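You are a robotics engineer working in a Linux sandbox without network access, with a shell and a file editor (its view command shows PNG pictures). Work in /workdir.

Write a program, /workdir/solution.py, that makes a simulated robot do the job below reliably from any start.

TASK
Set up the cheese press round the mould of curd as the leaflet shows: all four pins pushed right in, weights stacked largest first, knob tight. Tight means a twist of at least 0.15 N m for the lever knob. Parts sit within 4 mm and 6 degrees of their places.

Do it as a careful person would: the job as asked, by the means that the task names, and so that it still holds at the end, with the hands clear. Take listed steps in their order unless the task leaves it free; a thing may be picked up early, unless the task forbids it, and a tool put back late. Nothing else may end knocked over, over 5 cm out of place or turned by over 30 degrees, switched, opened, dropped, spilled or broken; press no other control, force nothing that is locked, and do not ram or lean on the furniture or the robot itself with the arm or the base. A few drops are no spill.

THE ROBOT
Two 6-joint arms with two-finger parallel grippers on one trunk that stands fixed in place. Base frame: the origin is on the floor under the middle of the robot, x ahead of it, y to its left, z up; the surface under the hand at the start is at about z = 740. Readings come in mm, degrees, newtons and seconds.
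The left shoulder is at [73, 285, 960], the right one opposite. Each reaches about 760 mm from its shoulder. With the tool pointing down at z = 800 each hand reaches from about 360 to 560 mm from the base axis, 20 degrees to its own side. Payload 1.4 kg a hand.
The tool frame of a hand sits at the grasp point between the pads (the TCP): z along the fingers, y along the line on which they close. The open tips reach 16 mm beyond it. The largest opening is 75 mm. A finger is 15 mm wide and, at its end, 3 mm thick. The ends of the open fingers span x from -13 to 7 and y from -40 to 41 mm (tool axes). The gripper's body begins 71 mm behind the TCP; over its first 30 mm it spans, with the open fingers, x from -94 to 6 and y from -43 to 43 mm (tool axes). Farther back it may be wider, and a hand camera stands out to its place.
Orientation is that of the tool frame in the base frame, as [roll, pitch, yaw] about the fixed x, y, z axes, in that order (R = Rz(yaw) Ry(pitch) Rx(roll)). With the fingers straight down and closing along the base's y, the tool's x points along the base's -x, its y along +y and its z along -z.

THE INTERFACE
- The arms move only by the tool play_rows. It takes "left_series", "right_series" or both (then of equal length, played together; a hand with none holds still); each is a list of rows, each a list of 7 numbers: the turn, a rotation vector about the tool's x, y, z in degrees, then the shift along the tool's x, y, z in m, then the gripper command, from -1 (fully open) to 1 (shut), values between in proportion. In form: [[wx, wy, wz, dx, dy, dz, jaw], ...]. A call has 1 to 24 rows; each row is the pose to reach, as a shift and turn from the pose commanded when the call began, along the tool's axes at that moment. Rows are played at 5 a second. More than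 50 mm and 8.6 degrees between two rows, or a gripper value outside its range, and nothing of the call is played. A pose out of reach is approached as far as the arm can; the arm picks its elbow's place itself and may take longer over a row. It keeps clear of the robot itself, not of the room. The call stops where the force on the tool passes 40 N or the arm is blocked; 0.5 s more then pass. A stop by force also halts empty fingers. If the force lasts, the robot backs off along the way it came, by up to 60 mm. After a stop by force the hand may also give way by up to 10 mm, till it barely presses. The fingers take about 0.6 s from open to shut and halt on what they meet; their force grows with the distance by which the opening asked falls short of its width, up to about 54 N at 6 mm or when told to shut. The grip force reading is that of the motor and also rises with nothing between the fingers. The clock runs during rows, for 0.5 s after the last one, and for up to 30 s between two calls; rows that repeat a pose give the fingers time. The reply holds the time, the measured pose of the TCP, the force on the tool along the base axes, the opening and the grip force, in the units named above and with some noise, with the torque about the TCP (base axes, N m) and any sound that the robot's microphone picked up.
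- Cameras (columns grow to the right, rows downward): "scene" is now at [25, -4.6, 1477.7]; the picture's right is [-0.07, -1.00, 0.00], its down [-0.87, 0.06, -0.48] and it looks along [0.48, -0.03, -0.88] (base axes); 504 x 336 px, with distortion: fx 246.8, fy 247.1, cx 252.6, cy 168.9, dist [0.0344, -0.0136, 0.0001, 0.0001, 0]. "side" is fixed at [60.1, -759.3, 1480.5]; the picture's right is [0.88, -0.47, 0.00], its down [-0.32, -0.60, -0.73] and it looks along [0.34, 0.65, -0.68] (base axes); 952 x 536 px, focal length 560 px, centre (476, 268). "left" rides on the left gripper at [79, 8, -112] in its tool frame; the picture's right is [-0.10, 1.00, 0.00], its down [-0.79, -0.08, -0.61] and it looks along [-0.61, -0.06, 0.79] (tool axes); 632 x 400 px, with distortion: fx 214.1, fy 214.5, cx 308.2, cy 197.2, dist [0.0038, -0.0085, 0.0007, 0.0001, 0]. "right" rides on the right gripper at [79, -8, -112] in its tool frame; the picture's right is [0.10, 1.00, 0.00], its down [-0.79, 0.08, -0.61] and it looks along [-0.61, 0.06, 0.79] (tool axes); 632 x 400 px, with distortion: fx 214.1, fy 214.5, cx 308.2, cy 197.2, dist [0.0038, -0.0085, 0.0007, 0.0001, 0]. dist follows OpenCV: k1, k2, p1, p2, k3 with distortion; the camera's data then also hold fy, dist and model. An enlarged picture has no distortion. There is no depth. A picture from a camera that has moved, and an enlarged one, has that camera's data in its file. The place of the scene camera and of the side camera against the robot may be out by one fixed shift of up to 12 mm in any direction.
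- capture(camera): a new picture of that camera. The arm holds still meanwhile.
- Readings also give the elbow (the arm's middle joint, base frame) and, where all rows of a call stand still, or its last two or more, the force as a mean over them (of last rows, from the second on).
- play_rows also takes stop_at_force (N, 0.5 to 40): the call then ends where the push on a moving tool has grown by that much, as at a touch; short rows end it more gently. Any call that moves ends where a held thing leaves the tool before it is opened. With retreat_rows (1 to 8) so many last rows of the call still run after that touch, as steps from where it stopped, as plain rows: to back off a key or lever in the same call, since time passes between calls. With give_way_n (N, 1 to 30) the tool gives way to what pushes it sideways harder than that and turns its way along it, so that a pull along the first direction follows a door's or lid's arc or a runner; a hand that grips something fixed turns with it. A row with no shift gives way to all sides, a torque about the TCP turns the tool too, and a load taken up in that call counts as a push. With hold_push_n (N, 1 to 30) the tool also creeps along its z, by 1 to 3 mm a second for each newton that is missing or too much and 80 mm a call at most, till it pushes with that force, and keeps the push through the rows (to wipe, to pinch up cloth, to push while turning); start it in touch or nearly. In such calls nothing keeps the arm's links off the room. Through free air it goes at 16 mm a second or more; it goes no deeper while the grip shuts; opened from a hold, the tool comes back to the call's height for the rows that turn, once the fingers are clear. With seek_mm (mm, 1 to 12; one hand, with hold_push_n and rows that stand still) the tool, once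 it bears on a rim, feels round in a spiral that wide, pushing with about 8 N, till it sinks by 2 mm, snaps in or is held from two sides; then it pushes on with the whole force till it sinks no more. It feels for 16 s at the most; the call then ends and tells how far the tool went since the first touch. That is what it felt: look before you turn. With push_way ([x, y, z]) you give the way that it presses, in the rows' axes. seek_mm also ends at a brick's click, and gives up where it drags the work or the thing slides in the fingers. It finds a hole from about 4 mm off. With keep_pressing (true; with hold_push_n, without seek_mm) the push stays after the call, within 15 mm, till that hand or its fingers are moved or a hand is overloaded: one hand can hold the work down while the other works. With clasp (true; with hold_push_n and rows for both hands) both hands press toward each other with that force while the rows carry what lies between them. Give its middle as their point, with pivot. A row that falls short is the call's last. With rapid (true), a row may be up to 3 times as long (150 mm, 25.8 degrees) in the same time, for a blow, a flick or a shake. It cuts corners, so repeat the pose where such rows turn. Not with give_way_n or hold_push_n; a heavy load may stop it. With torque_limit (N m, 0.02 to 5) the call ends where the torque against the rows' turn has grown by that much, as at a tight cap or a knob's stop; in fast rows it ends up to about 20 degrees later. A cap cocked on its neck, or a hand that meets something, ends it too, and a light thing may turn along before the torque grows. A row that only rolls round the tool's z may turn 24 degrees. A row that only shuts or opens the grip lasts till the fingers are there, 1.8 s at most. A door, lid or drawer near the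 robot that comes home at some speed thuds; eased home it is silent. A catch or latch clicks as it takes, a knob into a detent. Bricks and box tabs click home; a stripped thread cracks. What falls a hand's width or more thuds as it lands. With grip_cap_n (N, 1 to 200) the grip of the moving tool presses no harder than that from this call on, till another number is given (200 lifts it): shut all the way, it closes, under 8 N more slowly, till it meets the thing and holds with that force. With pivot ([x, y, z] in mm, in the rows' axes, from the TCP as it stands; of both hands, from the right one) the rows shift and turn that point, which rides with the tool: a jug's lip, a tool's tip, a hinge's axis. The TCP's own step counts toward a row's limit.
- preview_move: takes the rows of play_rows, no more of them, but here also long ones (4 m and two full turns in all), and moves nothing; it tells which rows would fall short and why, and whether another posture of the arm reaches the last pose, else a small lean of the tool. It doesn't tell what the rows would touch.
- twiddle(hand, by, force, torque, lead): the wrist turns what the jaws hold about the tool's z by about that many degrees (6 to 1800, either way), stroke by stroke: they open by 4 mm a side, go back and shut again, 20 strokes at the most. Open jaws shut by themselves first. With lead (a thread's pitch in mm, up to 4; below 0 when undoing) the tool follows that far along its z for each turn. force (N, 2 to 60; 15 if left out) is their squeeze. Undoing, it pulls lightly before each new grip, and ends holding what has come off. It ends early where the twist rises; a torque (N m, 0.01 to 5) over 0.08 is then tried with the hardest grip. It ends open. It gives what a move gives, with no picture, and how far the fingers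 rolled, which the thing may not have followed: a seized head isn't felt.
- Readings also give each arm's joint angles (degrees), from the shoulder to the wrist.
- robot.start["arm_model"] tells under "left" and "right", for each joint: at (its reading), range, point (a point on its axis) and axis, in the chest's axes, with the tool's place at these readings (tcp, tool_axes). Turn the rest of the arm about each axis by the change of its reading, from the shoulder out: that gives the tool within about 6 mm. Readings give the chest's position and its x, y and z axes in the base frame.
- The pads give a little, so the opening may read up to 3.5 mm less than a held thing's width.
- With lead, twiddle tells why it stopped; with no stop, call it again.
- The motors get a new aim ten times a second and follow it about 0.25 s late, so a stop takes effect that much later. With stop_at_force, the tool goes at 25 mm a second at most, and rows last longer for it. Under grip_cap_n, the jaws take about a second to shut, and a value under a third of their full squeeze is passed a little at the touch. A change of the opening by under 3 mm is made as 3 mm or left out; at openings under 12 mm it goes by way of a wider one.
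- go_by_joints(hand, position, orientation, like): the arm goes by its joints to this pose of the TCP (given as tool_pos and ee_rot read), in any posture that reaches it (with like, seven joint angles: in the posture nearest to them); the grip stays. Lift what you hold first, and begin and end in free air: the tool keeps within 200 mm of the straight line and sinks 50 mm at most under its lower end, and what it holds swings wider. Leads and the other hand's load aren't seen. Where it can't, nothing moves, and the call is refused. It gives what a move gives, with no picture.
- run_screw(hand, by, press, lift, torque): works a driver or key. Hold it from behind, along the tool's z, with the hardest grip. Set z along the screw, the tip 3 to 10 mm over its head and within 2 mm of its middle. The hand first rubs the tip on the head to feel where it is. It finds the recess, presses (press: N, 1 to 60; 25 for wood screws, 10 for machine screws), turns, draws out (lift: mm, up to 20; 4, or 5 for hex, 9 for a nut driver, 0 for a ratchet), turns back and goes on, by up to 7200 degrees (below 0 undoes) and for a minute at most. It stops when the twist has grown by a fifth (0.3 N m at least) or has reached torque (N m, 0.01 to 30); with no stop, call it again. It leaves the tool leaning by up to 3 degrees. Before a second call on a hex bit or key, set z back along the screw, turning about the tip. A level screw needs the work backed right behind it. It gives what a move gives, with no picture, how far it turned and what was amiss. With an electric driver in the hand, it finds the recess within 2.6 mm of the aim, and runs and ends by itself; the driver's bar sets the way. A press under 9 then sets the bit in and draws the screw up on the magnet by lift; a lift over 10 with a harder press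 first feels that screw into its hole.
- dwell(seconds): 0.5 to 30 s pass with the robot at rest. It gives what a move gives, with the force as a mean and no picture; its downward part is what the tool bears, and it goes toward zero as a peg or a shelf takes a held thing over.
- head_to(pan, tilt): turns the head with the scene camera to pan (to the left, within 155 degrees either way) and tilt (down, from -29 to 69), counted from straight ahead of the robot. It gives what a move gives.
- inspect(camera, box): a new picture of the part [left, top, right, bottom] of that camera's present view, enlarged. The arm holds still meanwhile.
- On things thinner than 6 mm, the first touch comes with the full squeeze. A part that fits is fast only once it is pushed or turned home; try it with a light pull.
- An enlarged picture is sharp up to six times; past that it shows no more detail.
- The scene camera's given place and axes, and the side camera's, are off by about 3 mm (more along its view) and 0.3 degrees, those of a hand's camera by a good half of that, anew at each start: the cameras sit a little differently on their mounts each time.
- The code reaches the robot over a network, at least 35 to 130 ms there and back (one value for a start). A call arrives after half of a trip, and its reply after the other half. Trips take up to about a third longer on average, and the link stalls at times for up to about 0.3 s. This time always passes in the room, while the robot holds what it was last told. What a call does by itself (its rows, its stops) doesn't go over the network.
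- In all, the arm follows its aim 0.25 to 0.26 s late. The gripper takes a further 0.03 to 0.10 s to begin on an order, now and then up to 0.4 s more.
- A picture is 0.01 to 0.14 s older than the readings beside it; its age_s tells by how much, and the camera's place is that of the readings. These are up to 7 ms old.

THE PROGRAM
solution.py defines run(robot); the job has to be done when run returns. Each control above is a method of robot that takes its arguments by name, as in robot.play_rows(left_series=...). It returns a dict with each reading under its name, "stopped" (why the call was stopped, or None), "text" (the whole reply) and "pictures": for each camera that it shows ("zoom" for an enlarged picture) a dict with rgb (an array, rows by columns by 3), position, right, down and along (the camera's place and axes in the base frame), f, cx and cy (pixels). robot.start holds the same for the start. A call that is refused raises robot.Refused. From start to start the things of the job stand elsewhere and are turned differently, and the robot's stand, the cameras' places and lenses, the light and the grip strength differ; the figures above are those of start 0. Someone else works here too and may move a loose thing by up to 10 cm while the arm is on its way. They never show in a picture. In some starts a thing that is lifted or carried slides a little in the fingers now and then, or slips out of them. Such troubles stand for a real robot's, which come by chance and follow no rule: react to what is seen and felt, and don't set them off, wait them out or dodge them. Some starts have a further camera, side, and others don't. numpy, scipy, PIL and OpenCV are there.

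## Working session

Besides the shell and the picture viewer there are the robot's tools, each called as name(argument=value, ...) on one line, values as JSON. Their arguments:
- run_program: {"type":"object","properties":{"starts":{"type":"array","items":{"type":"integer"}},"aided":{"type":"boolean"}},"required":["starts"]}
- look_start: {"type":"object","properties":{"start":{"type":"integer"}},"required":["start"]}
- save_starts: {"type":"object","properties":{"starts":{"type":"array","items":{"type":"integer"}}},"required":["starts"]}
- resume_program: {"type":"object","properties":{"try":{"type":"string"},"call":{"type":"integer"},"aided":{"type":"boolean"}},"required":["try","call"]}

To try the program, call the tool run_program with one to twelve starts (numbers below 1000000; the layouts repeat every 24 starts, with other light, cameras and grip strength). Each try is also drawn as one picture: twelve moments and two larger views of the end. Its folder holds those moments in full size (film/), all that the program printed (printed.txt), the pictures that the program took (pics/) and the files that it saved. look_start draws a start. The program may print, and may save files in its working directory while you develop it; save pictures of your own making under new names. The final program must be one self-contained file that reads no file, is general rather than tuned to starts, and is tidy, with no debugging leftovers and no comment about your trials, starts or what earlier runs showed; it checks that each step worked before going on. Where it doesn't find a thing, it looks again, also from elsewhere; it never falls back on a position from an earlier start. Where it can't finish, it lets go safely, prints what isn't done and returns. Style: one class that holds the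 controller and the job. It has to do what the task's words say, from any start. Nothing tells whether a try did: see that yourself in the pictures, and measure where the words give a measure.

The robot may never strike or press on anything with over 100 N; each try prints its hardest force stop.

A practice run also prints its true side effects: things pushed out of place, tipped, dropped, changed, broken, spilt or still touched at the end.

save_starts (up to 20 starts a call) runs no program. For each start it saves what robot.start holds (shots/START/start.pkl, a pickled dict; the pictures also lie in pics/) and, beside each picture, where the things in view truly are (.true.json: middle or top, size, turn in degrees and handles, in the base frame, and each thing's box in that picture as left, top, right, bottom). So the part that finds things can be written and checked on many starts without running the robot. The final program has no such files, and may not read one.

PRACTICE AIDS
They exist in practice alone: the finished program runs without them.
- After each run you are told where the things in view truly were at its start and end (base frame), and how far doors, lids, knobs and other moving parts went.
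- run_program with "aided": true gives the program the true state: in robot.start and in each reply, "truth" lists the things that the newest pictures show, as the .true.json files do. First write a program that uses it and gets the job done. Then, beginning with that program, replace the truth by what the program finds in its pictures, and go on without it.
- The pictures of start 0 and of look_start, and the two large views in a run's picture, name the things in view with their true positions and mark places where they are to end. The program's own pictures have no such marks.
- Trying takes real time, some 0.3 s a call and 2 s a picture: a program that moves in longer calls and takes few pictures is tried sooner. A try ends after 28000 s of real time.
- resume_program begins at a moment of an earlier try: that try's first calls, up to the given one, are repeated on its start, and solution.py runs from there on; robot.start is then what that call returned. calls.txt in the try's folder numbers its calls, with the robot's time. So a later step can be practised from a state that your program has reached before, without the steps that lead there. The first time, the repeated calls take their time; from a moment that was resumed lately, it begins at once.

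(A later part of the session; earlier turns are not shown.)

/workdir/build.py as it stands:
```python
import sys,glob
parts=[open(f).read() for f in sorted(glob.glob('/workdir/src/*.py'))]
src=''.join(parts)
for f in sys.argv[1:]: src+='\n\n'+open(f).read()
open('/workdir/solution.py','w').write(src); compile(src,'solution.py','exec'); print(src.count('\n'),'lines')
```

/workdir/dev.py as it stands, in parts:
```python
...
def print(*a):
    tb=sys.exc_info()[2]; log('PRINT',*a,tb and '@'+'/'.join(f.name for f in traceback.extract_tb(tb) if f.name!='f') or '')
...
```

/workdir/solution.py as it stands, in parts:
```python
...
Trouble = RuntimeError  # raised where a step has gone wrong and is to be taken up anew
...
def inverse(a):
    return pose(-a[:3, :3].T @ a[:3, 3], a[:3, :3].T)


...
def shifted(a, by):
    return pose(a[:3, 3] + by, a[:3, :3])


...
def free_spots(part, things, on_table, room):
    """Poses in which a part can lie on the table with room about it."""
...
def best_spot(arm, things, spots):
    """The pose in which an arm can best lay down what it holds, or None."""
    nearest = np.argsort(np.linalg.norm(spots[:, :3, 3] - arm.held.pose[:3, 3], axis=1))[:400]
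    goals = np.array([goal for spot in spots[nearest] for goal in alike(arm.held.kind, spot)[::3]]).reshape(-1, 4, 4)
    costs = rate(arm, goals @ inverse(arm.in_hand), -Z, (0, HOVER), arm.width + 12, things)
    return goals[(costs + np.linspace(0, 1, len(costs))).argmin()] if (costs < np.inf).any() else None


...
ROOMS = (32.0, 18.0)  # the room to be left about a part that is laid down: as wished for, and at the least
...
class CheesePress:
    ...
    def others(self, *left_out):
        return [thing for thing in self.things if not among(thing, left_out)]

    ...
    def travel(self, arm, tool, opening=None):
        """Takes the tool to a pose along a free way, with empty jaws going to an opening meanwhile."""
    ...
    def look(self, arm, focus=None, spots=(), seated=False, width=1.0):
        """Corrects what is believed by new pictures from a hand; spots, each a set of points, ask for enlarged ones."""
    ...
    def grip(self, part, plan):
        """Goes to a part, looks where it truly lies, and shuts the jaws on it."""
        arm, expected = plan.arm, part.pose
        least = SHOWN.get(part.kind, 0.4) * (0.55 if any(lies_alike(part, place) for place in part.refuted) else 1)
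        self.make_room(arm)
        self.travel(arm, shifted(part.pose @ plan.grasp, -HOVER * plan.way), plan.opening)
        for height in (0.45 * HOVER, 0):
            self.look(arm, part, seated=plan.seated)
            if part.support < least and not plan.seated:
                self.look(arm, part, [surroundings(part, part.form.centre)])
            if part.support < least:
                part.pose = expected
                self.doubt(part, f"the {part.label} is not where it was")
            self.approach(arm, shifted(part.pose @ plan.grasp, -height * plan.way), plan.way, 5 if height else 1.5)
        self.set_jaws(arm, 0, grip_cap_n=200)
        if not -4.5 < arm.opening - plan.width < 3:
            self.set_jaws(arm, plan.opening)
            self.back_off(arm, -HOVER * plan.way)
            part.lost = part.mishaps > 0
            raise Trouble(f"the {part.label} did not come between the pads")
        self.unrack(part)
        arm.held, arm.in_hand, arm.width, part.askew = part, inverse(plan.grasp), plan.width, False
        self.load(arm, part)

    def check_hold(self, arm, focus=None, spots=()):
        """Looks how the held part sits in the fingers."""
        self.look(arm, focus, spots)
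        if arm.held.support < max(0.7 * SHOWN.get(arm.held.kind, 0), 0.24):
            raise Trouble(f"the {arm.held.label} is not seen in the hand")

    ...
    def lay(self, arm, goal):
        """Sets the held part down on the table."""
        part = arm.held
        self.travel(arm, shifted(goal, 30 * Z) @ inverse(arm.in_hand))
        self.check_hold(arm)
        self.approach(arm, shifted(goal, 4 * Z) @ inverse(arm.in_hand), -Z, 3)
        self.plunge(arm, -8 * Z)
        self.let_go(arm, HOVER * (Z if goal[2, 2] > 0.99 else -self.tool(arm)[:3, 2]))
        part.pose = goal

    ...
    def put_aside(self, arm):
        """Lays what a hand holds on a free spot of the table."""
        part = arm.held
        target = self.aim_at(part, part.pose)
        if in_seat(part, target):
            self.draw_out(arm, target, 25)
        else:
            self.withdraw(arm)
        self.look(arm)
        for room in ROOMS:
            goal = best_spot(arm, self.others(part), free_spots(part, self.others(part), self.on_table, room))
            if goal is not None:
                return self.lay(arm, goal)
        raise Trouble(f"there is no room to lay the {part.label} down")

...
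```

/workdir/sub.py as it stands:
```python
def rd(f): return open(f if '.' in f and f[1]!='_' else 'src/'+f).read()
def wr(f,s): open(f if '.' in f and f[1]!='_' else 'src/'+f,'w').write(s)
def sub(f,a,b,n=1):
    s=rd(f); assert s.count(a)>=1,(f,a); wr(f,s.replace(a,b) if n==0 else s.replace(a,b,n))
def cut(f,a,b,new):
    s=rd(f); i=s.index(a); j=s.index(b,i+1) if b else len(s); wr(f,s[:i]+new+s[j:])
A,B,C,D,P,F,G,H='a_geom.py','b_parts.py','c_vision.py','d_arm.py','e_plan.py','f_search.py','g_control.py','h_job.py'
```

```bash
cd /workdir && sed -n 1095,1375p solution.py
```

```text
    ends = np.array([start, goal])
    tight = room_for(arm, ends, spheres, things)

    def crowding(angles):
        away = np.linalg.norm(marks(arm, angles)[:, None] - marks(arm, ends), axis=2).max(2)
        room, wanted = room_for(arm, angles, spheres, things), (tight - 1.5 + 0.15 * away).min(1)
        tipped = level is not None and tool_at(arm, angles)[:, 2, :3] @ level < np.cos(np.radians(15))
        return np.where((room < np.minimum(wanted, 10)) | tipped, np.inf, np.maximum(np.minimum(wanted, 24) - room, 0))

    def crowding_along(a, b):
        return crowding(spread_out(arm, [a, b], 22)).max()

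    if crowding_along(start, goal) < 2:
        return ends
    rng, count = np.random.default_rng(seed), 400
    tools = tool_at(arm, start + np.clip(rng.uniform(-0.4, 1.4, (count, 1)), 0, 1) * (goal - start))
    rise = rng.uniform(0, 1, (count, 1)) ** 1.5 * np.maximum(1150 - tools[:, 2:3, 3], 80)
    inward = (arm.base - tools[:, :3, 3]) * (1, 1, 0) * rng.uniform(-0.1, 0.45, (count, 1)) * np.minimum(rise / 80, 1)
    back = tools[:, :3, 2] * np.maximum(rng.uniform(-200, 130, (count, 1)), 0)
    tools[:, :3, 3] += rise * (Z + rng.normal(size=(count, 3)) * (0.2, 0.2, 0)) + inward - back
    nodes = angles_for(arm, tools) + rng.normal(size=(count, 6)) * rise / 50 * (level is None)
    aside = [turn(Z * (heading + 20 * seed)) @ (1, 0, 0.2 * seed) for heading in range(0, 360, 60) if seed]
    near = [shifted(end, length * way) for end in tool_at(arm, ends) for way in (Z, -end[:3, 2], *aside)
            for length in (50, 110, 180)]
    nodes = np.vstack([angles_for(arm, near), nodes])
    nodes = nodes[leeway(arm, nodes) > 3]
    nodes = np.vstack([ends, nodes[crowding(nodes) < 1 + 4 * seed][:90 + 20 * seed]]) if len(nodes) else ends
    lengths = np.linalg.norm((nodes[:, None] - nodes) * (2, 2, 2, 1, 1, 0.5), axis=2)
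    costs, tried, best, least = 5 + lengths + lengths ** 2 / 30, set(), None, np.inf
    while len(tried) < 500 + 300 * seed:
        (_, bound, *_), before = dijkstra(costs, indices=0, return_predecessors=True)
        if bound * (1.1 + len(tried) / 100) >= least:
            break
        way = [1]
        while way[0] > 0:
            way.insert(0, before[way[0]])
        for i, j in {(min(pair), max(pair)) for pair in zip(way, way[1:])} - tried:
            costs[i, j] = costs[j, i] = costs[i, j] + 15 * crowding_along(nodes[i], nodes[j])
            tried.add((i, j))
        if costs[way[:-1], way[1:]].sum() < least:
            best, least = way, costs[way[:-1], way[1:]].sum()
    if best is None:
        return None
    for corner in best[1:-1]:
        k = best.index(corner)
        if crowding_along(nodes[best[k - 1]], nodes[best[k + 1]]) < 2:
            best.remove(corner)
    return nodes[best]


# ------------------------------------------------------------------------------------------ searching

WORK_AREA, CELL = np.array([(130, -830), (900, 830)]), 3.0
# How the colours show against the table's, in light and in shade: the features' means and spreads.
PALETTE = (("table", (0.01, 0, 0), (0.05, 0.028, 0.007)), ("table", (-0.22, -0.02, -0.017), (0.14, 0.055, 0.013)),
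           ("wood", (0.1, 0.49, 0.035), (0.09, 0.07, 0.015)), ("wood", (-0.23, 0.69, 0.06), (0.17, 0.11, 0.03)),
           ("white steel shiny", (0.19, 0.23, -0.015), (0.15, 0.07, 0.012)),
           ("brown", (-0.23, 0.58, -0.13), (0.18, 0.08, 0.025)), ("black", (-0.52, 0.06, -0.06), (0.18, 0.045, 0.012)),
           ("red", (-0.17, 0.69, -0.43), (0.16, 0.11, 0.06)), ("green", (-0.19, 0.04, 0.34), (0.16, 0.04, 0.05)),
           ("yellow", (0.14, 0.64, 0.19), (0.12, 0.08, 0.027)))
UNMODELLED = ("robot", "hand", "leaflet", "stranger", "unseen")  # things whose looks aren't known
TWINS = dict(knob=(0, 30), frame=(0, 180), lever=(0, 180), pin=(0, 180))  # turns that only edges tell apart
LOW = 45.0  # things lower than this above the table hide nothing, and a part may lie on them


def in_view(view, points):
    pixels, depth = project(view, points)
    return (depth > 20) & (pixels > 0).all(-1) & (pixels < view.size - 1).all(-1)


def within(lines, points, margin):
    return (points[..., :2] @ lines[:, :2].T + lines[:, 2]).max(-1) < -margin


def in_reach(points):
    return np.hypot(points[..., 0] - 73, np.abs(points[..., 1]) - 285) < 730


def grid(area, height=0.0, cell=CELL):
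    xs, ys = np.meshgrid(*[np.arange(low, high, cell) for low, high in area.T], indexing="ij")
    return np.stack([xs, ys, 0 * xs + TABLE + height], -1)


def colour_shares(view):
    """For each colour of the palette, how likely each pixel is to show it."""
    if not hasattr(view, "shares"):
        features = np.log(cv2.GaussianBlur(view.rgb, (0, 0), 0.7) + 10) @ FEATURES.T.astype(np.float32)
        points = grid(np.array([(220, -600), (650, 700)]), 0, 6)
        columns, rows = project(view, points[in_view(view, points)])[0].astype(int).T
        samples = features[rows, columns]
        blue = samples[(samples[:, 1] < -0.1) & (samples[:, 0] > 3.4)]
        features -= np.median(blue, 0) if len(blue) > 50 else (3.79, -0.27, 0.01)
        odds = np.array([(4 + (((features - mean) / spread) ** 2).sum(-1)) ** -3.5 / spread.prod()
                         for mean, spread in np.float32([row[1:] for row in PALETTE])])
        view.shares = odds / odds.sum(0)
    return view.shares


def covered(view, things, margin=1):
    """The pixels that things take up: for each colour, and last those of their tall pieces."""
    masks = np.zeros((len(COLOUR) + 1, *view.size[::-1]), np.uint8)
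    for thing in things:
        for piece in thing.form.pieces:
            corners = carry(thing.pose, piece.corners)
            pixels, depth = project(view, corners)
            layers = [*COLOUR.values()] if thing.kind in UNMODELLED else [piece.colour]
            for layer in layers + [-1] * int(corners[:, 2].max() > TABLE + LOW) if depth.min() > 5 else ():
                cv2.fillConvexPoly(masks[layer], cv2.convexHull(pixels.round().astype(np.int32)), 1)
    return np.array([cv2.dilate(mask, np.ones((2 * margin + 1,) * 2)) for mask in masks]) > 0


def evidence(view, form, known, table):
    """How much each pixel on the table speaks for a shape, by a colour of its own that is unaccounted for, or against."""
    margins = [copy_at(thing, shifted(thing.pose, (x, y, 0)))
               for thing in known if thing.kind == "leaflet" for x in (-22, 22) for y in (-22, 22)]
    masks, (result, top) = covered(view, known + margins), np.zeros((2, *view.size[::-1]), np.float32)
    masks[COLOUR["table"]], doubt = True, np.where(masks[-1], np.float32(-0.2), np.float32(-1))
    for (names, *_), share in zip(PALETTE, colour_shares(view)):
        colours = [COLOUR[name] for name in names.split()]
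        own = bool(form.colours & set(colours))
        result += share * np.where(masks[colours].any(0), doubt * (0.3 if own else 1), np.float32(1 if own else -0.3))
    points = grid(WORK_AREA, 0, 6)
    pixels = project(view, points[in_view(view, points) & within(table, points, 6)])[0].round().astype(np.int32)
    return result * (cv2.fillConvexPoly(top, cv2.convexHull(pixels), 1) if len(pixels) else 0)


def plan_view(views, images, area, height=0.0):
    """Images that go with the views, laid on a level plane; later views go over earlier ones."""
    points = grid(area, height)
    result = np.zeros(points.shape[:2], np.float32)
    for view, image in zip(views, images):
        pixels, depth = project(view, points)
        pixels[depth < 20] = -9
        cv2.remap(image, pixels.astype(np.float32), None, cv2.INTER_LINEAR, result, cv2.BORDER_TRANSPARENT)
    return result


def filling(form, lie):
    """Evenly spread points that fill a shape as it lies on the ground, in a few level slices."""
    corners = carry(lie, form.edges[:, :3])
    low, high = corners.min(0), corners.max(0)
    shares = np.arange(1, 8000)[:, None] * 1.22074 ** -np.arange(1.0, 4.0) % 1
    points, slices = low + shares * (high - low), steps(0, high[2], np.clip(form.radius / 8, 5, 16))
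    points[:, 2] = slices[(shares[:, 2] * len(slices)).astype(int)]
    return points[distance(form, carry(inverse(lie), points)) < 0.5][:int(60 + form.radius / 2)]


def likely_places(views, images, form, lie, yaws, table, count):
    """The poses on the table at which a shape takes in most of the evidence, with the mean of that."""
    points, spots = filling(form, lie), grid(WORK_AREA, 0, 10)
    spots = spots[np.any([in_view(view, spots) for view in views], 0) & within(table, spots, -20)][:, :2]
    if len(spots) < 4:
        return []
    pad = int(np.hypot(points[:, 0], points[:, 1]).max() / CELL) + 2
    area = np.array([spots.min(0) - pad * CELL, spots.max(0) + (pad + 1) * CELL])
    cells = grid(area)
    layers = {height: plan_view(views, images, area, height) for height in np.unique(points[:, 2])}
    cells = cells[pad:-pad, pad:-pad]
    best, turned = np.zeros((2, *cells.shape[:2]), np.float32)
    for yaw in yaws:
        offsets = (points @ turn(Z * yaw)[:2].T / CELL).round().astype(int) + pad
        score = np.zeros_like(best)
        for (i, j), height in zip(offsets, points[:, 2]):
            score += layers[height][i:i + len(best), j:j + best.shape[1]]
        turned[score > best] = yaw
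        best = np.maximum(best, score)
    best *= (within(table, cells, 0) & in_reach(cells)) / np.float32(len(points))
    found = []
    while len(found) < count and best.max() > 0.05:
        i, j = np.unravel_index(best.argmax(), best.shape)
        found.append((best[i, j], upright(cells[i, j], turned[i, j]) @ lie))
        cv2.circle(best, (int(j), int(i)), int(min(form.radius, 45) / CELL), 0, -1)
    return found


def settle(form, place, view, props):
    """Slides a pose along the line of sight to where the shape rests on one of the props, or else on the table."""
    centre, bottom = carry(place, form.centre), carry(place, form.edges[:, :3])[:, 2].min()
    heights, sight = np.arange(0.0, 200.0, 1.5), view.pose[:3, 3] - centre
    shifts = np.outer(heights + TABLE - bottom, sight / max(sight[2], 30))
    free = gaps_between(props, part_spheres(form, place)[:, :3] + shifts[:, None], 0.0, 5.0) > -2.5
    rests = [k + 1 for k in np.flatnonzero(free[1:-1] & ~free[:-2]) + 1
             if heights[k] < 6 or cast(props, centre + shifts[k], -Z[None])[0][0] < centre[2] - bottom + 8]
    lowest = 0 if free[0] else min(rests, default=0)
    return shifted(place, shifts[max([k for k in rests if heights[k] < LOW], default=lowest)])


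def judge(view, image, thing, known, turns, shifts):
    """Fits a thing to a view within the turns and shifts, and scores how well its edges and colours are borne out."""
    fit([view], [thing], [freedom([thing], carry(thing.pose, thing.form.centre), turns, shifts)], known, 1, (4, 2.5))
    inside, near, around = [covered(view, [thing], margin).any(0) for margin in (0, 2, 5)]
    weight = cv2.blur(inside.astype(np.float32), (3, 3)) ** 4
    match = ((image * weight).sum() - 0.5 * np.maximum(image[around & ~near], 0).sum()) / (weight.sum() + 10)
    thing.score = thing.support * min(thing.seen / 15, 1) + 0.5 * match
    return thing


def search(views, kind, known, table, dropped=False):
    """Looks for a thing among the known ones; gives what it finds, the likeliest first.

    A part that may have been dropped is also looked for toppled, lying on other things and propped against them.
    """
    form, finds = SHAPES[kind], []
    images = [evidence(view, form, known, table) for view in views]
    blots = [cv2.dilate(cv2.erode(image, np.ones((3, 3))), np.ones((5, 5))) for image in images]

    def try_out(place, turns, shifts, handicap, props):
        points = carry(place, list(itertools.product(*zip(form.low, form.high))))
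        view, image = max(zip(views, images), key=lambda pair: (in_view(pair[0], points).sum(), pair[0].focal[0]))
        thing = Record(kind=kind, form=form, pose=settle(form, place, view, props), handicap=handicap)
        finds.append(judge(view, image, thing, known, turns, shifts))
        thing.pose, thing.score = settle(form, thing.pose, view, props), thing.score - handicap

    props = [thing for thing in known if dropped and thing.kind not in UNMODELLED]
    for tumble in [0] + (TUMBLES[kind].angles if dropped and kind in TUMBLES else []):
        plain = kind in ROUND and tumble % 180 == 0
        yaws = [0] if plain else range(-20, 21, 4) if kind == "leaflet" else range(0, 360, 5 if form.radius > 60 else 10)
        turns, shift = 0 if plain and kind != "knob" else np.clip(400 / form.radius, 3, 10), max(form.radius / 25, 5)
        places = likely_places(views, blots, form, lying(kind, tumble), yaws, table, 5)
        for (share, place), yaw in itertools.product(places, TWINS.get(kind, (0,))):
            if share > 0.5 * places[0][0]:
                place, handicap = about(place[:3, 3], Z * yaw) @ place, 0.05 * (tumble != 0)
                try_out(place, (0, 0, turns), (shift, shift, 0), handicap, props)
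                if finds[-1].pose[2, 3] > place[2, 3] + 3:
                    try_out(place, (0, 0, turns), (shift, shift, 0), handicap + 0.03, ())
    for thing in sorted(finds, key=lambda thing: -thing.score)[:3 * dropped]:
        try_out(thing.pose, (9, 9, 3), 4, thing.handicap + 0.1, props)
    return sorted(finds, key=lambda thing: -thing.score)


def lies_alike(thing, place):
    """Whether a thing lies much as it would at another pose."""
    length, angle = apart(thing.pose, place)
    return length < 15 and (angle_between(thing.pose[:3, 2], place[:3, 2]) if thing.kind in ROUND else angle) < 25


def table_top(views):
    """The lines that bound as much of the table as the pictures show."""
    blue = (plan_view(views, [colour_shares(view)[:2].sum(0) for view in views], WORK_AREA) > 0.7).astype(np.uint8)
    _, labels, stats, _ = cv2.connectedComponentsWithStats(cv2.morphologyEx(blue, cv2.MORPH_OPEN, np.ones((5, 5))))
    large = 1 + np.flatnonzero(stats[1:, cv2.CC_STAT_AREA] > 2000)
    return ConvexHull(WORK_AREA[0] + CELL * np.argwhere(np.isin(labels, large))).equations


def strangers(views, known, table):
    """Tall obstacles over the large patches of the table that neither show its colour nor are explained."""
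    points = grid(WORK_AREA)
    images = [(1 - colour_shares(view)[:2].sum(0)) * ~covered(view, known).any(0) for view in views]
    odd = (plan_view(views, images, WORK_AREA) > 0.9) & within(table, points, 10)
    count, labels = cv2.connectedComponents(cv2.morphologyEx(odd.astype(np.uint8), cv2.MORPH_OPEN, np.ones((9, 9))))
    patches = [points[labels == k] for k in range(1, count) if (labels == k).sum() * CELL ** 2 > 2500]
    rims = [cv2.boxPoints(cv2.minAreaRect(patch[:, :2].astype(np.float32))).round() for patch in patches]
    return [Record(kind="stranger", pose=pose(), form=shape(
        [hull([(*corner, z) for corner in rim for z in (TABLE, TABLE + 280)])], spacing=500)) for rim in rims]


# ------------------------------------------------------------------------------------------ the robot

ORDER = ("pan", "mould", "follower", "bar", *PINS[:2], "plunger", "lever", *PINS[2:], *WEIGHTS, "knob")
SEARCHED = ("frame", "leaflet", "lever", "bar", "full rack", "pan", "mould", "follower", *WEIGHTS, "plunger", "knob")
LEADS = dict(bar=[(-85, 0, 0), (85, 0, 0)], lever=[(PIVOT, 0, 0), (PIVOT + POSTS[1] - POSTS[0], 0, 0)], pin=[(35, 0, 0)])
PECKS = np.array([0.55 * np.sqrt(k) * np.array([np.cos(2.4 * k), np.sin(2.4 * k)]) for k in range(10)])
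# How a seated part may be turned and shifted.
SEATED = dict(pin=(1.0, (4, 0.4, 0.4)), plunger=(0.7, (1, 1, 3)), knob=((1, 1, 20), (1, 1, 3)))
# Why pictures may not fit: a shift of the press or offsets of the joints, and how much better each has to fit.
DOUBTS = ((0, 0, 0), (12, 0, 0.1), (0, 1.5, 0.11), (0, 2.5, 0.14))
SHOWN = dict(pin=0.22, frame=0.3, bar=0.55, lever=0.45)  # the share of its edges that a part shows at the least
# The ways in which a held part may have moved: turns and shifts in tool axes, and how much better each has to fit.
SLIPS = ((0.5, 0.5, 0), (0.3, (4, 0.7, 4), 0.06), ((1, 7, 2), 0.3, 0.06), ((3.7, 9.7, 5.2), (6.7, 2.2, 6.7), 0.16))
HIDING = ("bar", "lever")  # parts that hide their seats from the hand that holds them
ROOMS = (32.0, 18.0)  # the room to be left about a part that is laid down: as wished for, and at the least
GATE = 3.0  # how far before the rim of its seat a part is lined up
LEAST_RUN = np.array([0.5, 0.8, 0.8, 1, 1, 1])
SOFT_GRIP = 8.0  # the squeeze (N) that lets a pin swivel into line with its hole
TIGHT = 0.27  # the twist (N m) at which the knob is left
SURE, CERTAIN = 0.62, 0.9  # the scores from which a search counts as a find, and from which it goes no further
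ATTEMPTS = 8


class CheesePress:
    """The controller of the two arms, and the job."""
```

```bash
cd /workdir && grep -n "def best_spot" -A32 solution.py; grep -n "def free_spots" -A22 solution.py; grep -n "def best_righting" -A45 solution.py; grep -n "^def toppled" -A6 solution.py;  grep -n "^def lying" -A10 solution.py; sed -n 1881,1891p solution.py
```

```text
927:def best_spot(arm, things, spots):
928-    """The pose in which an arm can best lay down what it holds, or None."""
929-    nearest = np.argsort(np.linalg.norm(spots[:, :3, 3] - arm.held.pose[:3, 3], axis=1))[:400]
930-    goals = np.array([goal for spot in spots[nearest] for goal in alike(arm.held.kind, spot)[::3]]).reshape(-1, 4, 4)
931-    costs = rate(arm, goals @ inverse(arm.in_hand), -Z, (0, HOVER), arm.width + 12, things)
932-    return goals[(costs + np.linspace(0, 1, len(costs))).argmin()] if (costs < np.inf).any() else None
933-
934-
935-def best_righting(arms, part, things, spots, direct=False):
936-    """The carry that sets a toppled part upright or nearly so, or else lays it where the next carry can."""
937-    places = [place for spot in spots for place in alike(part.kind, spot)[::2]]
938-    places = np.random.default_rng(part.mishaps).permutation(np.reshape(places, (-1, 4, 4)))[:600]
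939-    tools = places[:, None] @ grasps_of(copy_at(part, pose())).tools[::3]
940-    places = places[np.min([strain(arm, angles_for(arm, tools)).min(1) for arm in arms], 0) < 0.6][:300]
941-    if not len(places):
942-        return None
943-    tumble, sign = TUMBLES[part.kind], 1 if part.kind in ROUND else np.sign(part.pose[2, 1])
944-    for lean in range(0, tumble.lean + 1, 15):
945-        plan = best_carry(arms, part, seat(places @ pose(Z * lean / 6) @ lying(part.kind, sign * lean)), things)
946-        if plan:
947-            return plan
948-    lean = max(tumble.angles[0], angle_between(part.pose[:3, 2], Z) - 75)
949-    for goal in () if direct else places[:60] @ lying(part.kind, sign * lean):
950-        plan = best_carry(arms, part, seat(alike(part.kind, goal)[::2]), things)
951-        if plan and plan.cost < 8 and (upturned(part) or best_righting(arms, copy_at(part, goal), things, spots, True)):
952-            return plan
953-    return None
954-
955-
956-def frame_ways(start, stand):
957-    """Lists of poses that take the frame to its stand: it is shifted first if it has to be turned round."""
958-    yaw = bearing(start[:, 0])
959-    change, shift = wrap(bearing(stand[:, 0]) - yaw), stand[:3, 3] - start[:3, 3]
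887:def free_spots(part, things, on_table, room):
888-    """Poses in which a part can lie on the table with room about it."""
889-    yaws = [0] if part.kind in ROUND else range(-90, 90 if part.kind == "bar" else 270, 30)
890-    spots = np.array([upright((x, y, TABLE), yaw) for x in range(240, 620, 30) for y in range(-690, 700, 30)
891-                      for yaw in yaws]) @ lying(part.kind)
892-    points = np.einsum("nij,mj->nmi", spots[:, :3, :3], part_spheres(part.form, pose())[:, :3]) + spots[:, None, :3, 3]
893-    fine = on_table(points).all(1)
894-    return spots[fine][gaps_between(things, points[fine], 0.0, 40.0) > room]
895-
896-
897-def best_relay(arms, part, target, things, spots, later=None):
898-    """The cheapest carry to a spot from which the part can go on to its seat, among the things as they are later."""
899-    if not len(spots):
900-        return None
901-    laid, later = copy_at(part, resting(part.kind, (0, 0), 0)), later or things
902-    first, second = grasps_of(part), grasps_of(laid)
903-    there, onward = np.full((2, len(spots)), np.inf)
904-    for arm in arms:
905-        seats = leg_costs(arm, second, target, later, second.widths[0] + np.array([0, 12]))[0] if target else 0
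906-        swung = [upright(spot[:3, 3], bearing(part.pose[:, 0]) + bearing(spot[:3, 3] - arm.base)
907-                         - bearing(part.pose[:3, 3] - arm.base)) for spot in spots] if part.kind in ROUND else spots
908-        for total, places, grasps, costs in ((there, swung, first, pick_costs(arm, part, first, things)),
909-                                             (onward, spots, second, second.costs + seats)):
935:def best_righting(arms, part, things, spots, direct=False):
936-    """The carry that sets a toppled part upright or nearly so, or else lays it where the next carry can."""
937-    places = [place for spot in spots for place in alike(part.kind, spot)[::2]]
938-    places = np.random.default_rng(part.mishaps).permutation(np.reshape(places, (-1, 4, 4)))[:600]
939-    tools = places[:, None] @ grasps_of(copy_at(part, pose())).tools[::3]
940-    places = places[np.min([strain(arm, angles_for(arm, tools)).min(1) for arm in arms], 0) < 0.6][:300]
941-    if not len(places):
942-        return None
943-    tumble, sign = TUMBLES[part.kind], 1 if part.kind in ROUND else np.sign(part.pose[2, 1])
944-    for lean in range(0, tumble.lean + 1, 15):
945-        plan = best_carry(arms, part, seat(places @ pose(Z * lean / 6) @ lying(part.kind, sign * lean)), things)
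946-        if plan:
947-            return plan
948-    lean = max(tumble.angles[0], angle_between(part.pose[:3, 2], Z) - 75)
949-    for goal in () if direct else places[:60] @ lying(part.kind, sign * lean):
950-        plan = best_carry(arms, part, seat(alike(part.kind, goal)[::2]), things)
951-        if plan and plan.cost < 8 and (upturned(part) or best_righting(arms, copy_at(part, goal), things, spots, True)):
952-            return plan
953-    return None
954-
955-
956-def frame_ways(start, stand):
957-    """Lists of poses that take the frame to its stand: it is shifted first if it has to be turned round."""
958-    yaw = bearing(start[:, 0])
959-    change, shift = wrap(bearing(stand[:, 0]) - yaw), stand[:3, 3] - start[:3, 3]
960-    shares = np.linspace(0, 1, int(np.linalg.norm(shift) / 20) + 2)
961-    if abs(change) < 45:
962-        return [np.array([upright(start[:3, 3] + share * shift, yaw + share * change) for share in shares])]
963-    return [np.array([upright(start[:3, 3] + share * shift, yaw) for share in shares]
964-                     + [upright(stand[:3, 3], yaw + angle) for angle in np.linspace(0, total, int(abs(total) / 8) + 2)[1:]])
965-            for total in (change, change - 360 * np.sign(change)) if abs(total) < 215]
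966-
967-
968-def frame_gaps(places, thing):
969-    """How near the frame's base comes to a thing at each of its places."""
970-    return gaps_between([thing], FOOTPRINT @ places[:, :3].swapaxes(1, 2), 0.0, 40.0)
971-
972-
973-def best_stand(arms, frame, things, movable):
974-    """Where the frame should stand for the hands to reach all of it, at little cost in clearing the way."""
975-    stands = np.array([frame.pose] + [upright((x, y, TABLE), yaw) for x in range(385, 510, 15)
976-                                      for y in range(-150, 340, 15) for yaw in range(-120, -59, 10)])
977-    needs = [[aim((AXIS, 0, 255), heading, tilt) for heading in (0, 180) for tilt in (28, 35, 42)]] * 3
978-    needs += [[aim((x, -95, z + 5), 90, tilt) for tilt in (32, 42)] for x, z in HOLES]
979-    needs += [[aim((120, 0, 305), heading, tilt) for heading in range(0, 181, 30) for tilt in (25, 35)]] * 2
980-    farther = pose(12 * X) @ stands[:, None]
779:def toppled(part):
780-    return part.kind in TUMBLES and part.pose[2, 2] < 0.8
781-
782-
783-def upturned(part):
784-    return part.pose[2, 2] < -0.9
785-
1062:def lying(kind, tumble=0):
1063-    """The pose of a part on level ground at the origin, tumbled by an angle about its x."""
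1064-    rotation = turn(Y * 4.3 if kind == "pin" else X * tumble)
1065-    return pose(-Z * (SHAPES[kind].edges[:, :3] @ rotation[2]).min(), rotation)
1066-
1067-
1068-def resting(kind, position, yaw):
1069-    """The pose in which a part is laid on the table."""
1070-    return upright((*position[:2], TABLE), yaw) @ lying(kind)
1071-
1072-
    def shift(self, part, target, reserved=(), later=None, bound=np.inf):
        """Lays a part on a free spot from which it can go on to a seat, at a cost under the bound; tells whether it did."""
        for room in ROOMS:
            spots = free_spots(part, [*self.others(part), *reserved], self.on_table, room)
            plan = best_relay(self.arms, part, target, self.others(part), spots, later)
            if plan and plan.cost < bound:
                self.take(part, plan)
                self.lay(plan.arm, plan.goal)
                return True
        return False
```

```bash
cd /workdir && cp -r src /tmp/src_054 && cp solution.py /tmp/sol_054.py && cat > e200.py <<'EOF'
from sub import *
import glob
def anyfile(a,b):
    for f in (A,B,C,D,P,F,G,H):
        if a in rd(f):
            sub(f,a,b); print('ok',f); return
    raise SystemExit('missing '+a)
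anyfile('''        self.travel(arm, shifted(goal, 30 * Z) @ inverse(arm.in_hand))
        self.check_hold(arm)
''','''        self.travel(arm, shifted(goal, 30 * Z) @ inverse(arm.in_hand))
        self.look(arm)
''')
anyfile('''        arm.held, arm.in_hand, arm.width, part.askew = part, inverse(plan.grasp), plan.width, False
''','''        arm.held, arm.in_hand, arm.width, arm.source = part, inverse(plan.grasp), plan.width, part.pose
        part.askew = False
''')
anyfile('''        """Lays what a hand holds on a free spot of the table."""''','''        """Lays what a hand holds on a free spot of the table, or else back where it was taken from."""''')
anyfile('''        for room in ROOMS:
            goal = best_spot(arm, self.others(part), free_spots(part, self.others(part), self.on_table, room))
            if goal is not None:
                return self.lay(arm, goal)
        raise Trouble(f"there is no room to lay the {part.label} down")
''','''        around = self.others(part)
        goals = (best_spot(arm, around, free_spots(part, around, self.on_table, room)) for room in ROOMS)
        self.lay(arm, next((goal for goal in goals if goal is not None), arm.source))
''')
EOF
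python e200.py && python build.py && awk 'length>125' solution.py | wc -l && python -m pyflakes solution.py 2>&1 | head; cat all.sh; cat d8.py | head -60
```

```text
ok h_job.py
ok h_job.py
ok h_job.py
ok h_job.py
2236 lines
0
python3.13: No module named pyflakes
#!/bin/bash
export OMP_NUM_THREADS=1; cd /workdir
a=${@:-$(seq 0 23)}
echo $a | tr ' ' '\n' | xargs -P2 -n1 python fake.py 2>&1 | sed -E 's/(pan|moul|foll|bar|pin.|plun|leve|blac|red|gree|yell|knob):[LR]-?[0-9]+\/[0-2]\.[0-9] ([^>])/\2/g;s/(pan|moul|foll|bar|pin.|plun|leve|blac|red|gree|yell|knob):[LR]-?[0-9]+\/[0-2]\.[0-9] ([^>])/\2/g' | sort -n
def run(robot):
    job=begin(robot); job.survey(); world(job)
    rng=np.random.default_rng(int(abs(job.parts['frame'].pose[1,3])*1000))
    names=[PINS[0],'knob','plunger','follower','mould','bar','lever','red','knob','lever','plunger','knob']
    for name in list(dict.fromkeys(rng.permutation(names)))[:6]:
        part=job.parts[name]; todo=[1]
        def step(part):
            job.set_upright(part)
            spots=free_spots(part,job.others(part),job.on_table,32)
            spots=spots[(np.abs(spots[:,1,3]-job.parts['frame'].pose[1,3])<480)&(spots[:,0,3]>300)]
            spots=spots[rng.permutation(len(spots))[:8]]
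            plan=best_carry(job.arms,part,seat([g for s in spots for g in alike(part.kind,s)[::3]]),job.others(part))
            if not plan: raise Trouble('no plan')
            job.take(part,plan); arm=plan.arm
            if todo:
                todo.pop(); base=rng.random()<0.35 and part.form.radius<60
                for k in range(200):
                    h=rng.uniform(40,220); goal=shifted(plan.goal,h*Z)
                    if base and k<150: goal[:2,3]=carry(job.parts['frame'].pose,(rng.uniform(100,140),rng.uniform(-45,45),0))[:2]; goal[2,3]+=30
                    tool=goal@inverse(arm.in_hand); t=rng.uniform(-45,45)
                    tool=about(tool[:3,3],t*(tool[:3,0] if part.kind in('bar','lever') else tool[:3,1])*(part.kind!='mould'))@tool
                    q=angles_for(arm,tool)
                    if leeway(arm,q)>10 and room_for(arm,q[None],job.spheres(arm),job.others(part))[0]>25: break
                job.travel(arm,tool); log('DROP',name,'h %.0f tilt %.0f base %d'%(h,t,base),carry(part.pose,part.form.centre))
                if part.kind in('pan','mould'): job.rest(arm,8,grip_cap_n=1)
                held=arm.held; arm.held=None; arm.jaw=1-min(arm.width+10,75)/37.5
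                job.slide(arm,shifted(tool,(*rng.normal(size=2)*10,15)),free=False,grip_cap_n=200); arm.jaw=1; arm.held=held; job.rest(arm,5)
            job.lay(arm,plan.goal); job.look(arm,part); log('LAID',name,'%.2f'%part.support,[(t['centre'],t['tilt']) for t in Spy.truth if NAMES[t['name']]==part.kind][:4])
        try:
            ok=job.persist(step,part); log('RESULT',name,ok)
            if not ok:
                job.persist(job.stand_clear)
                if part.lost: part.lost=False; part.pose=None
        except Exception: log(traceback.format_exc()); break
    job.persist(job.stand_clear); job.table_views()
ATTEMPTS=4
```

```bash
cd /workdir && (OMP_NUM_THREADS=1 timeout 200 python fake.py 3 2>&1 | tail -5 & OMP_NUM_THREADS=1 timeout 200 python fake.py 10 2>&1 | tail -5; wait)
```

```text
3 bar:R20/4.1 >(420,-600,-150) fram:R50/2.3 >(459,-45,-119) pan:L30/1.1 moul:R35/1.1 foll:L30/1.1 bar:R35/2.4 pin0:R0/3.3 >(360,-240,-59) pin0:L35/1.4 pin1:R5/3.0 >(360,-240,-59) pin1:L35/1.3 plun:L35/1.2 leve:R30/3.9 pin2:R15/3.0 >(300,-240,-59) pin2:L30/1.4 pin3:R25/1.9 blac:R30/1.3 red:R30/1.5 gree:R30/1.6 yell:R30/1.6 knob:R30/1.1 stroke r16/40 | 10s cpu, 743s sim
10 bar:L15/4.4 >(270,660,90) fram:L50/1.4 >(415,195,-70) pan:L25/1.0 moul:L25/1.0 foll:L25/1.0 bar:L25/1.9 pin0:L0/3.4 >(240,-60,-90) pin0:L25/1.4 pin1:L0/3.3 >(240,-90,-90) pin1:L25/1.3 plun:L50/2.1 leve:L25/2.5 pin2:R0/3.5 >(360,-180,-29) pin2:L30/1.5 pin3:R5/3.5 >(360,-180,-29) pin3:L30/1.6 blac:L35/1.3 red:R50/2.1 gree:R50/2.2 yell:L35/1.7 knob:R50/1.6 stroke l13/40 | 14s cpu, 740s sim
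```

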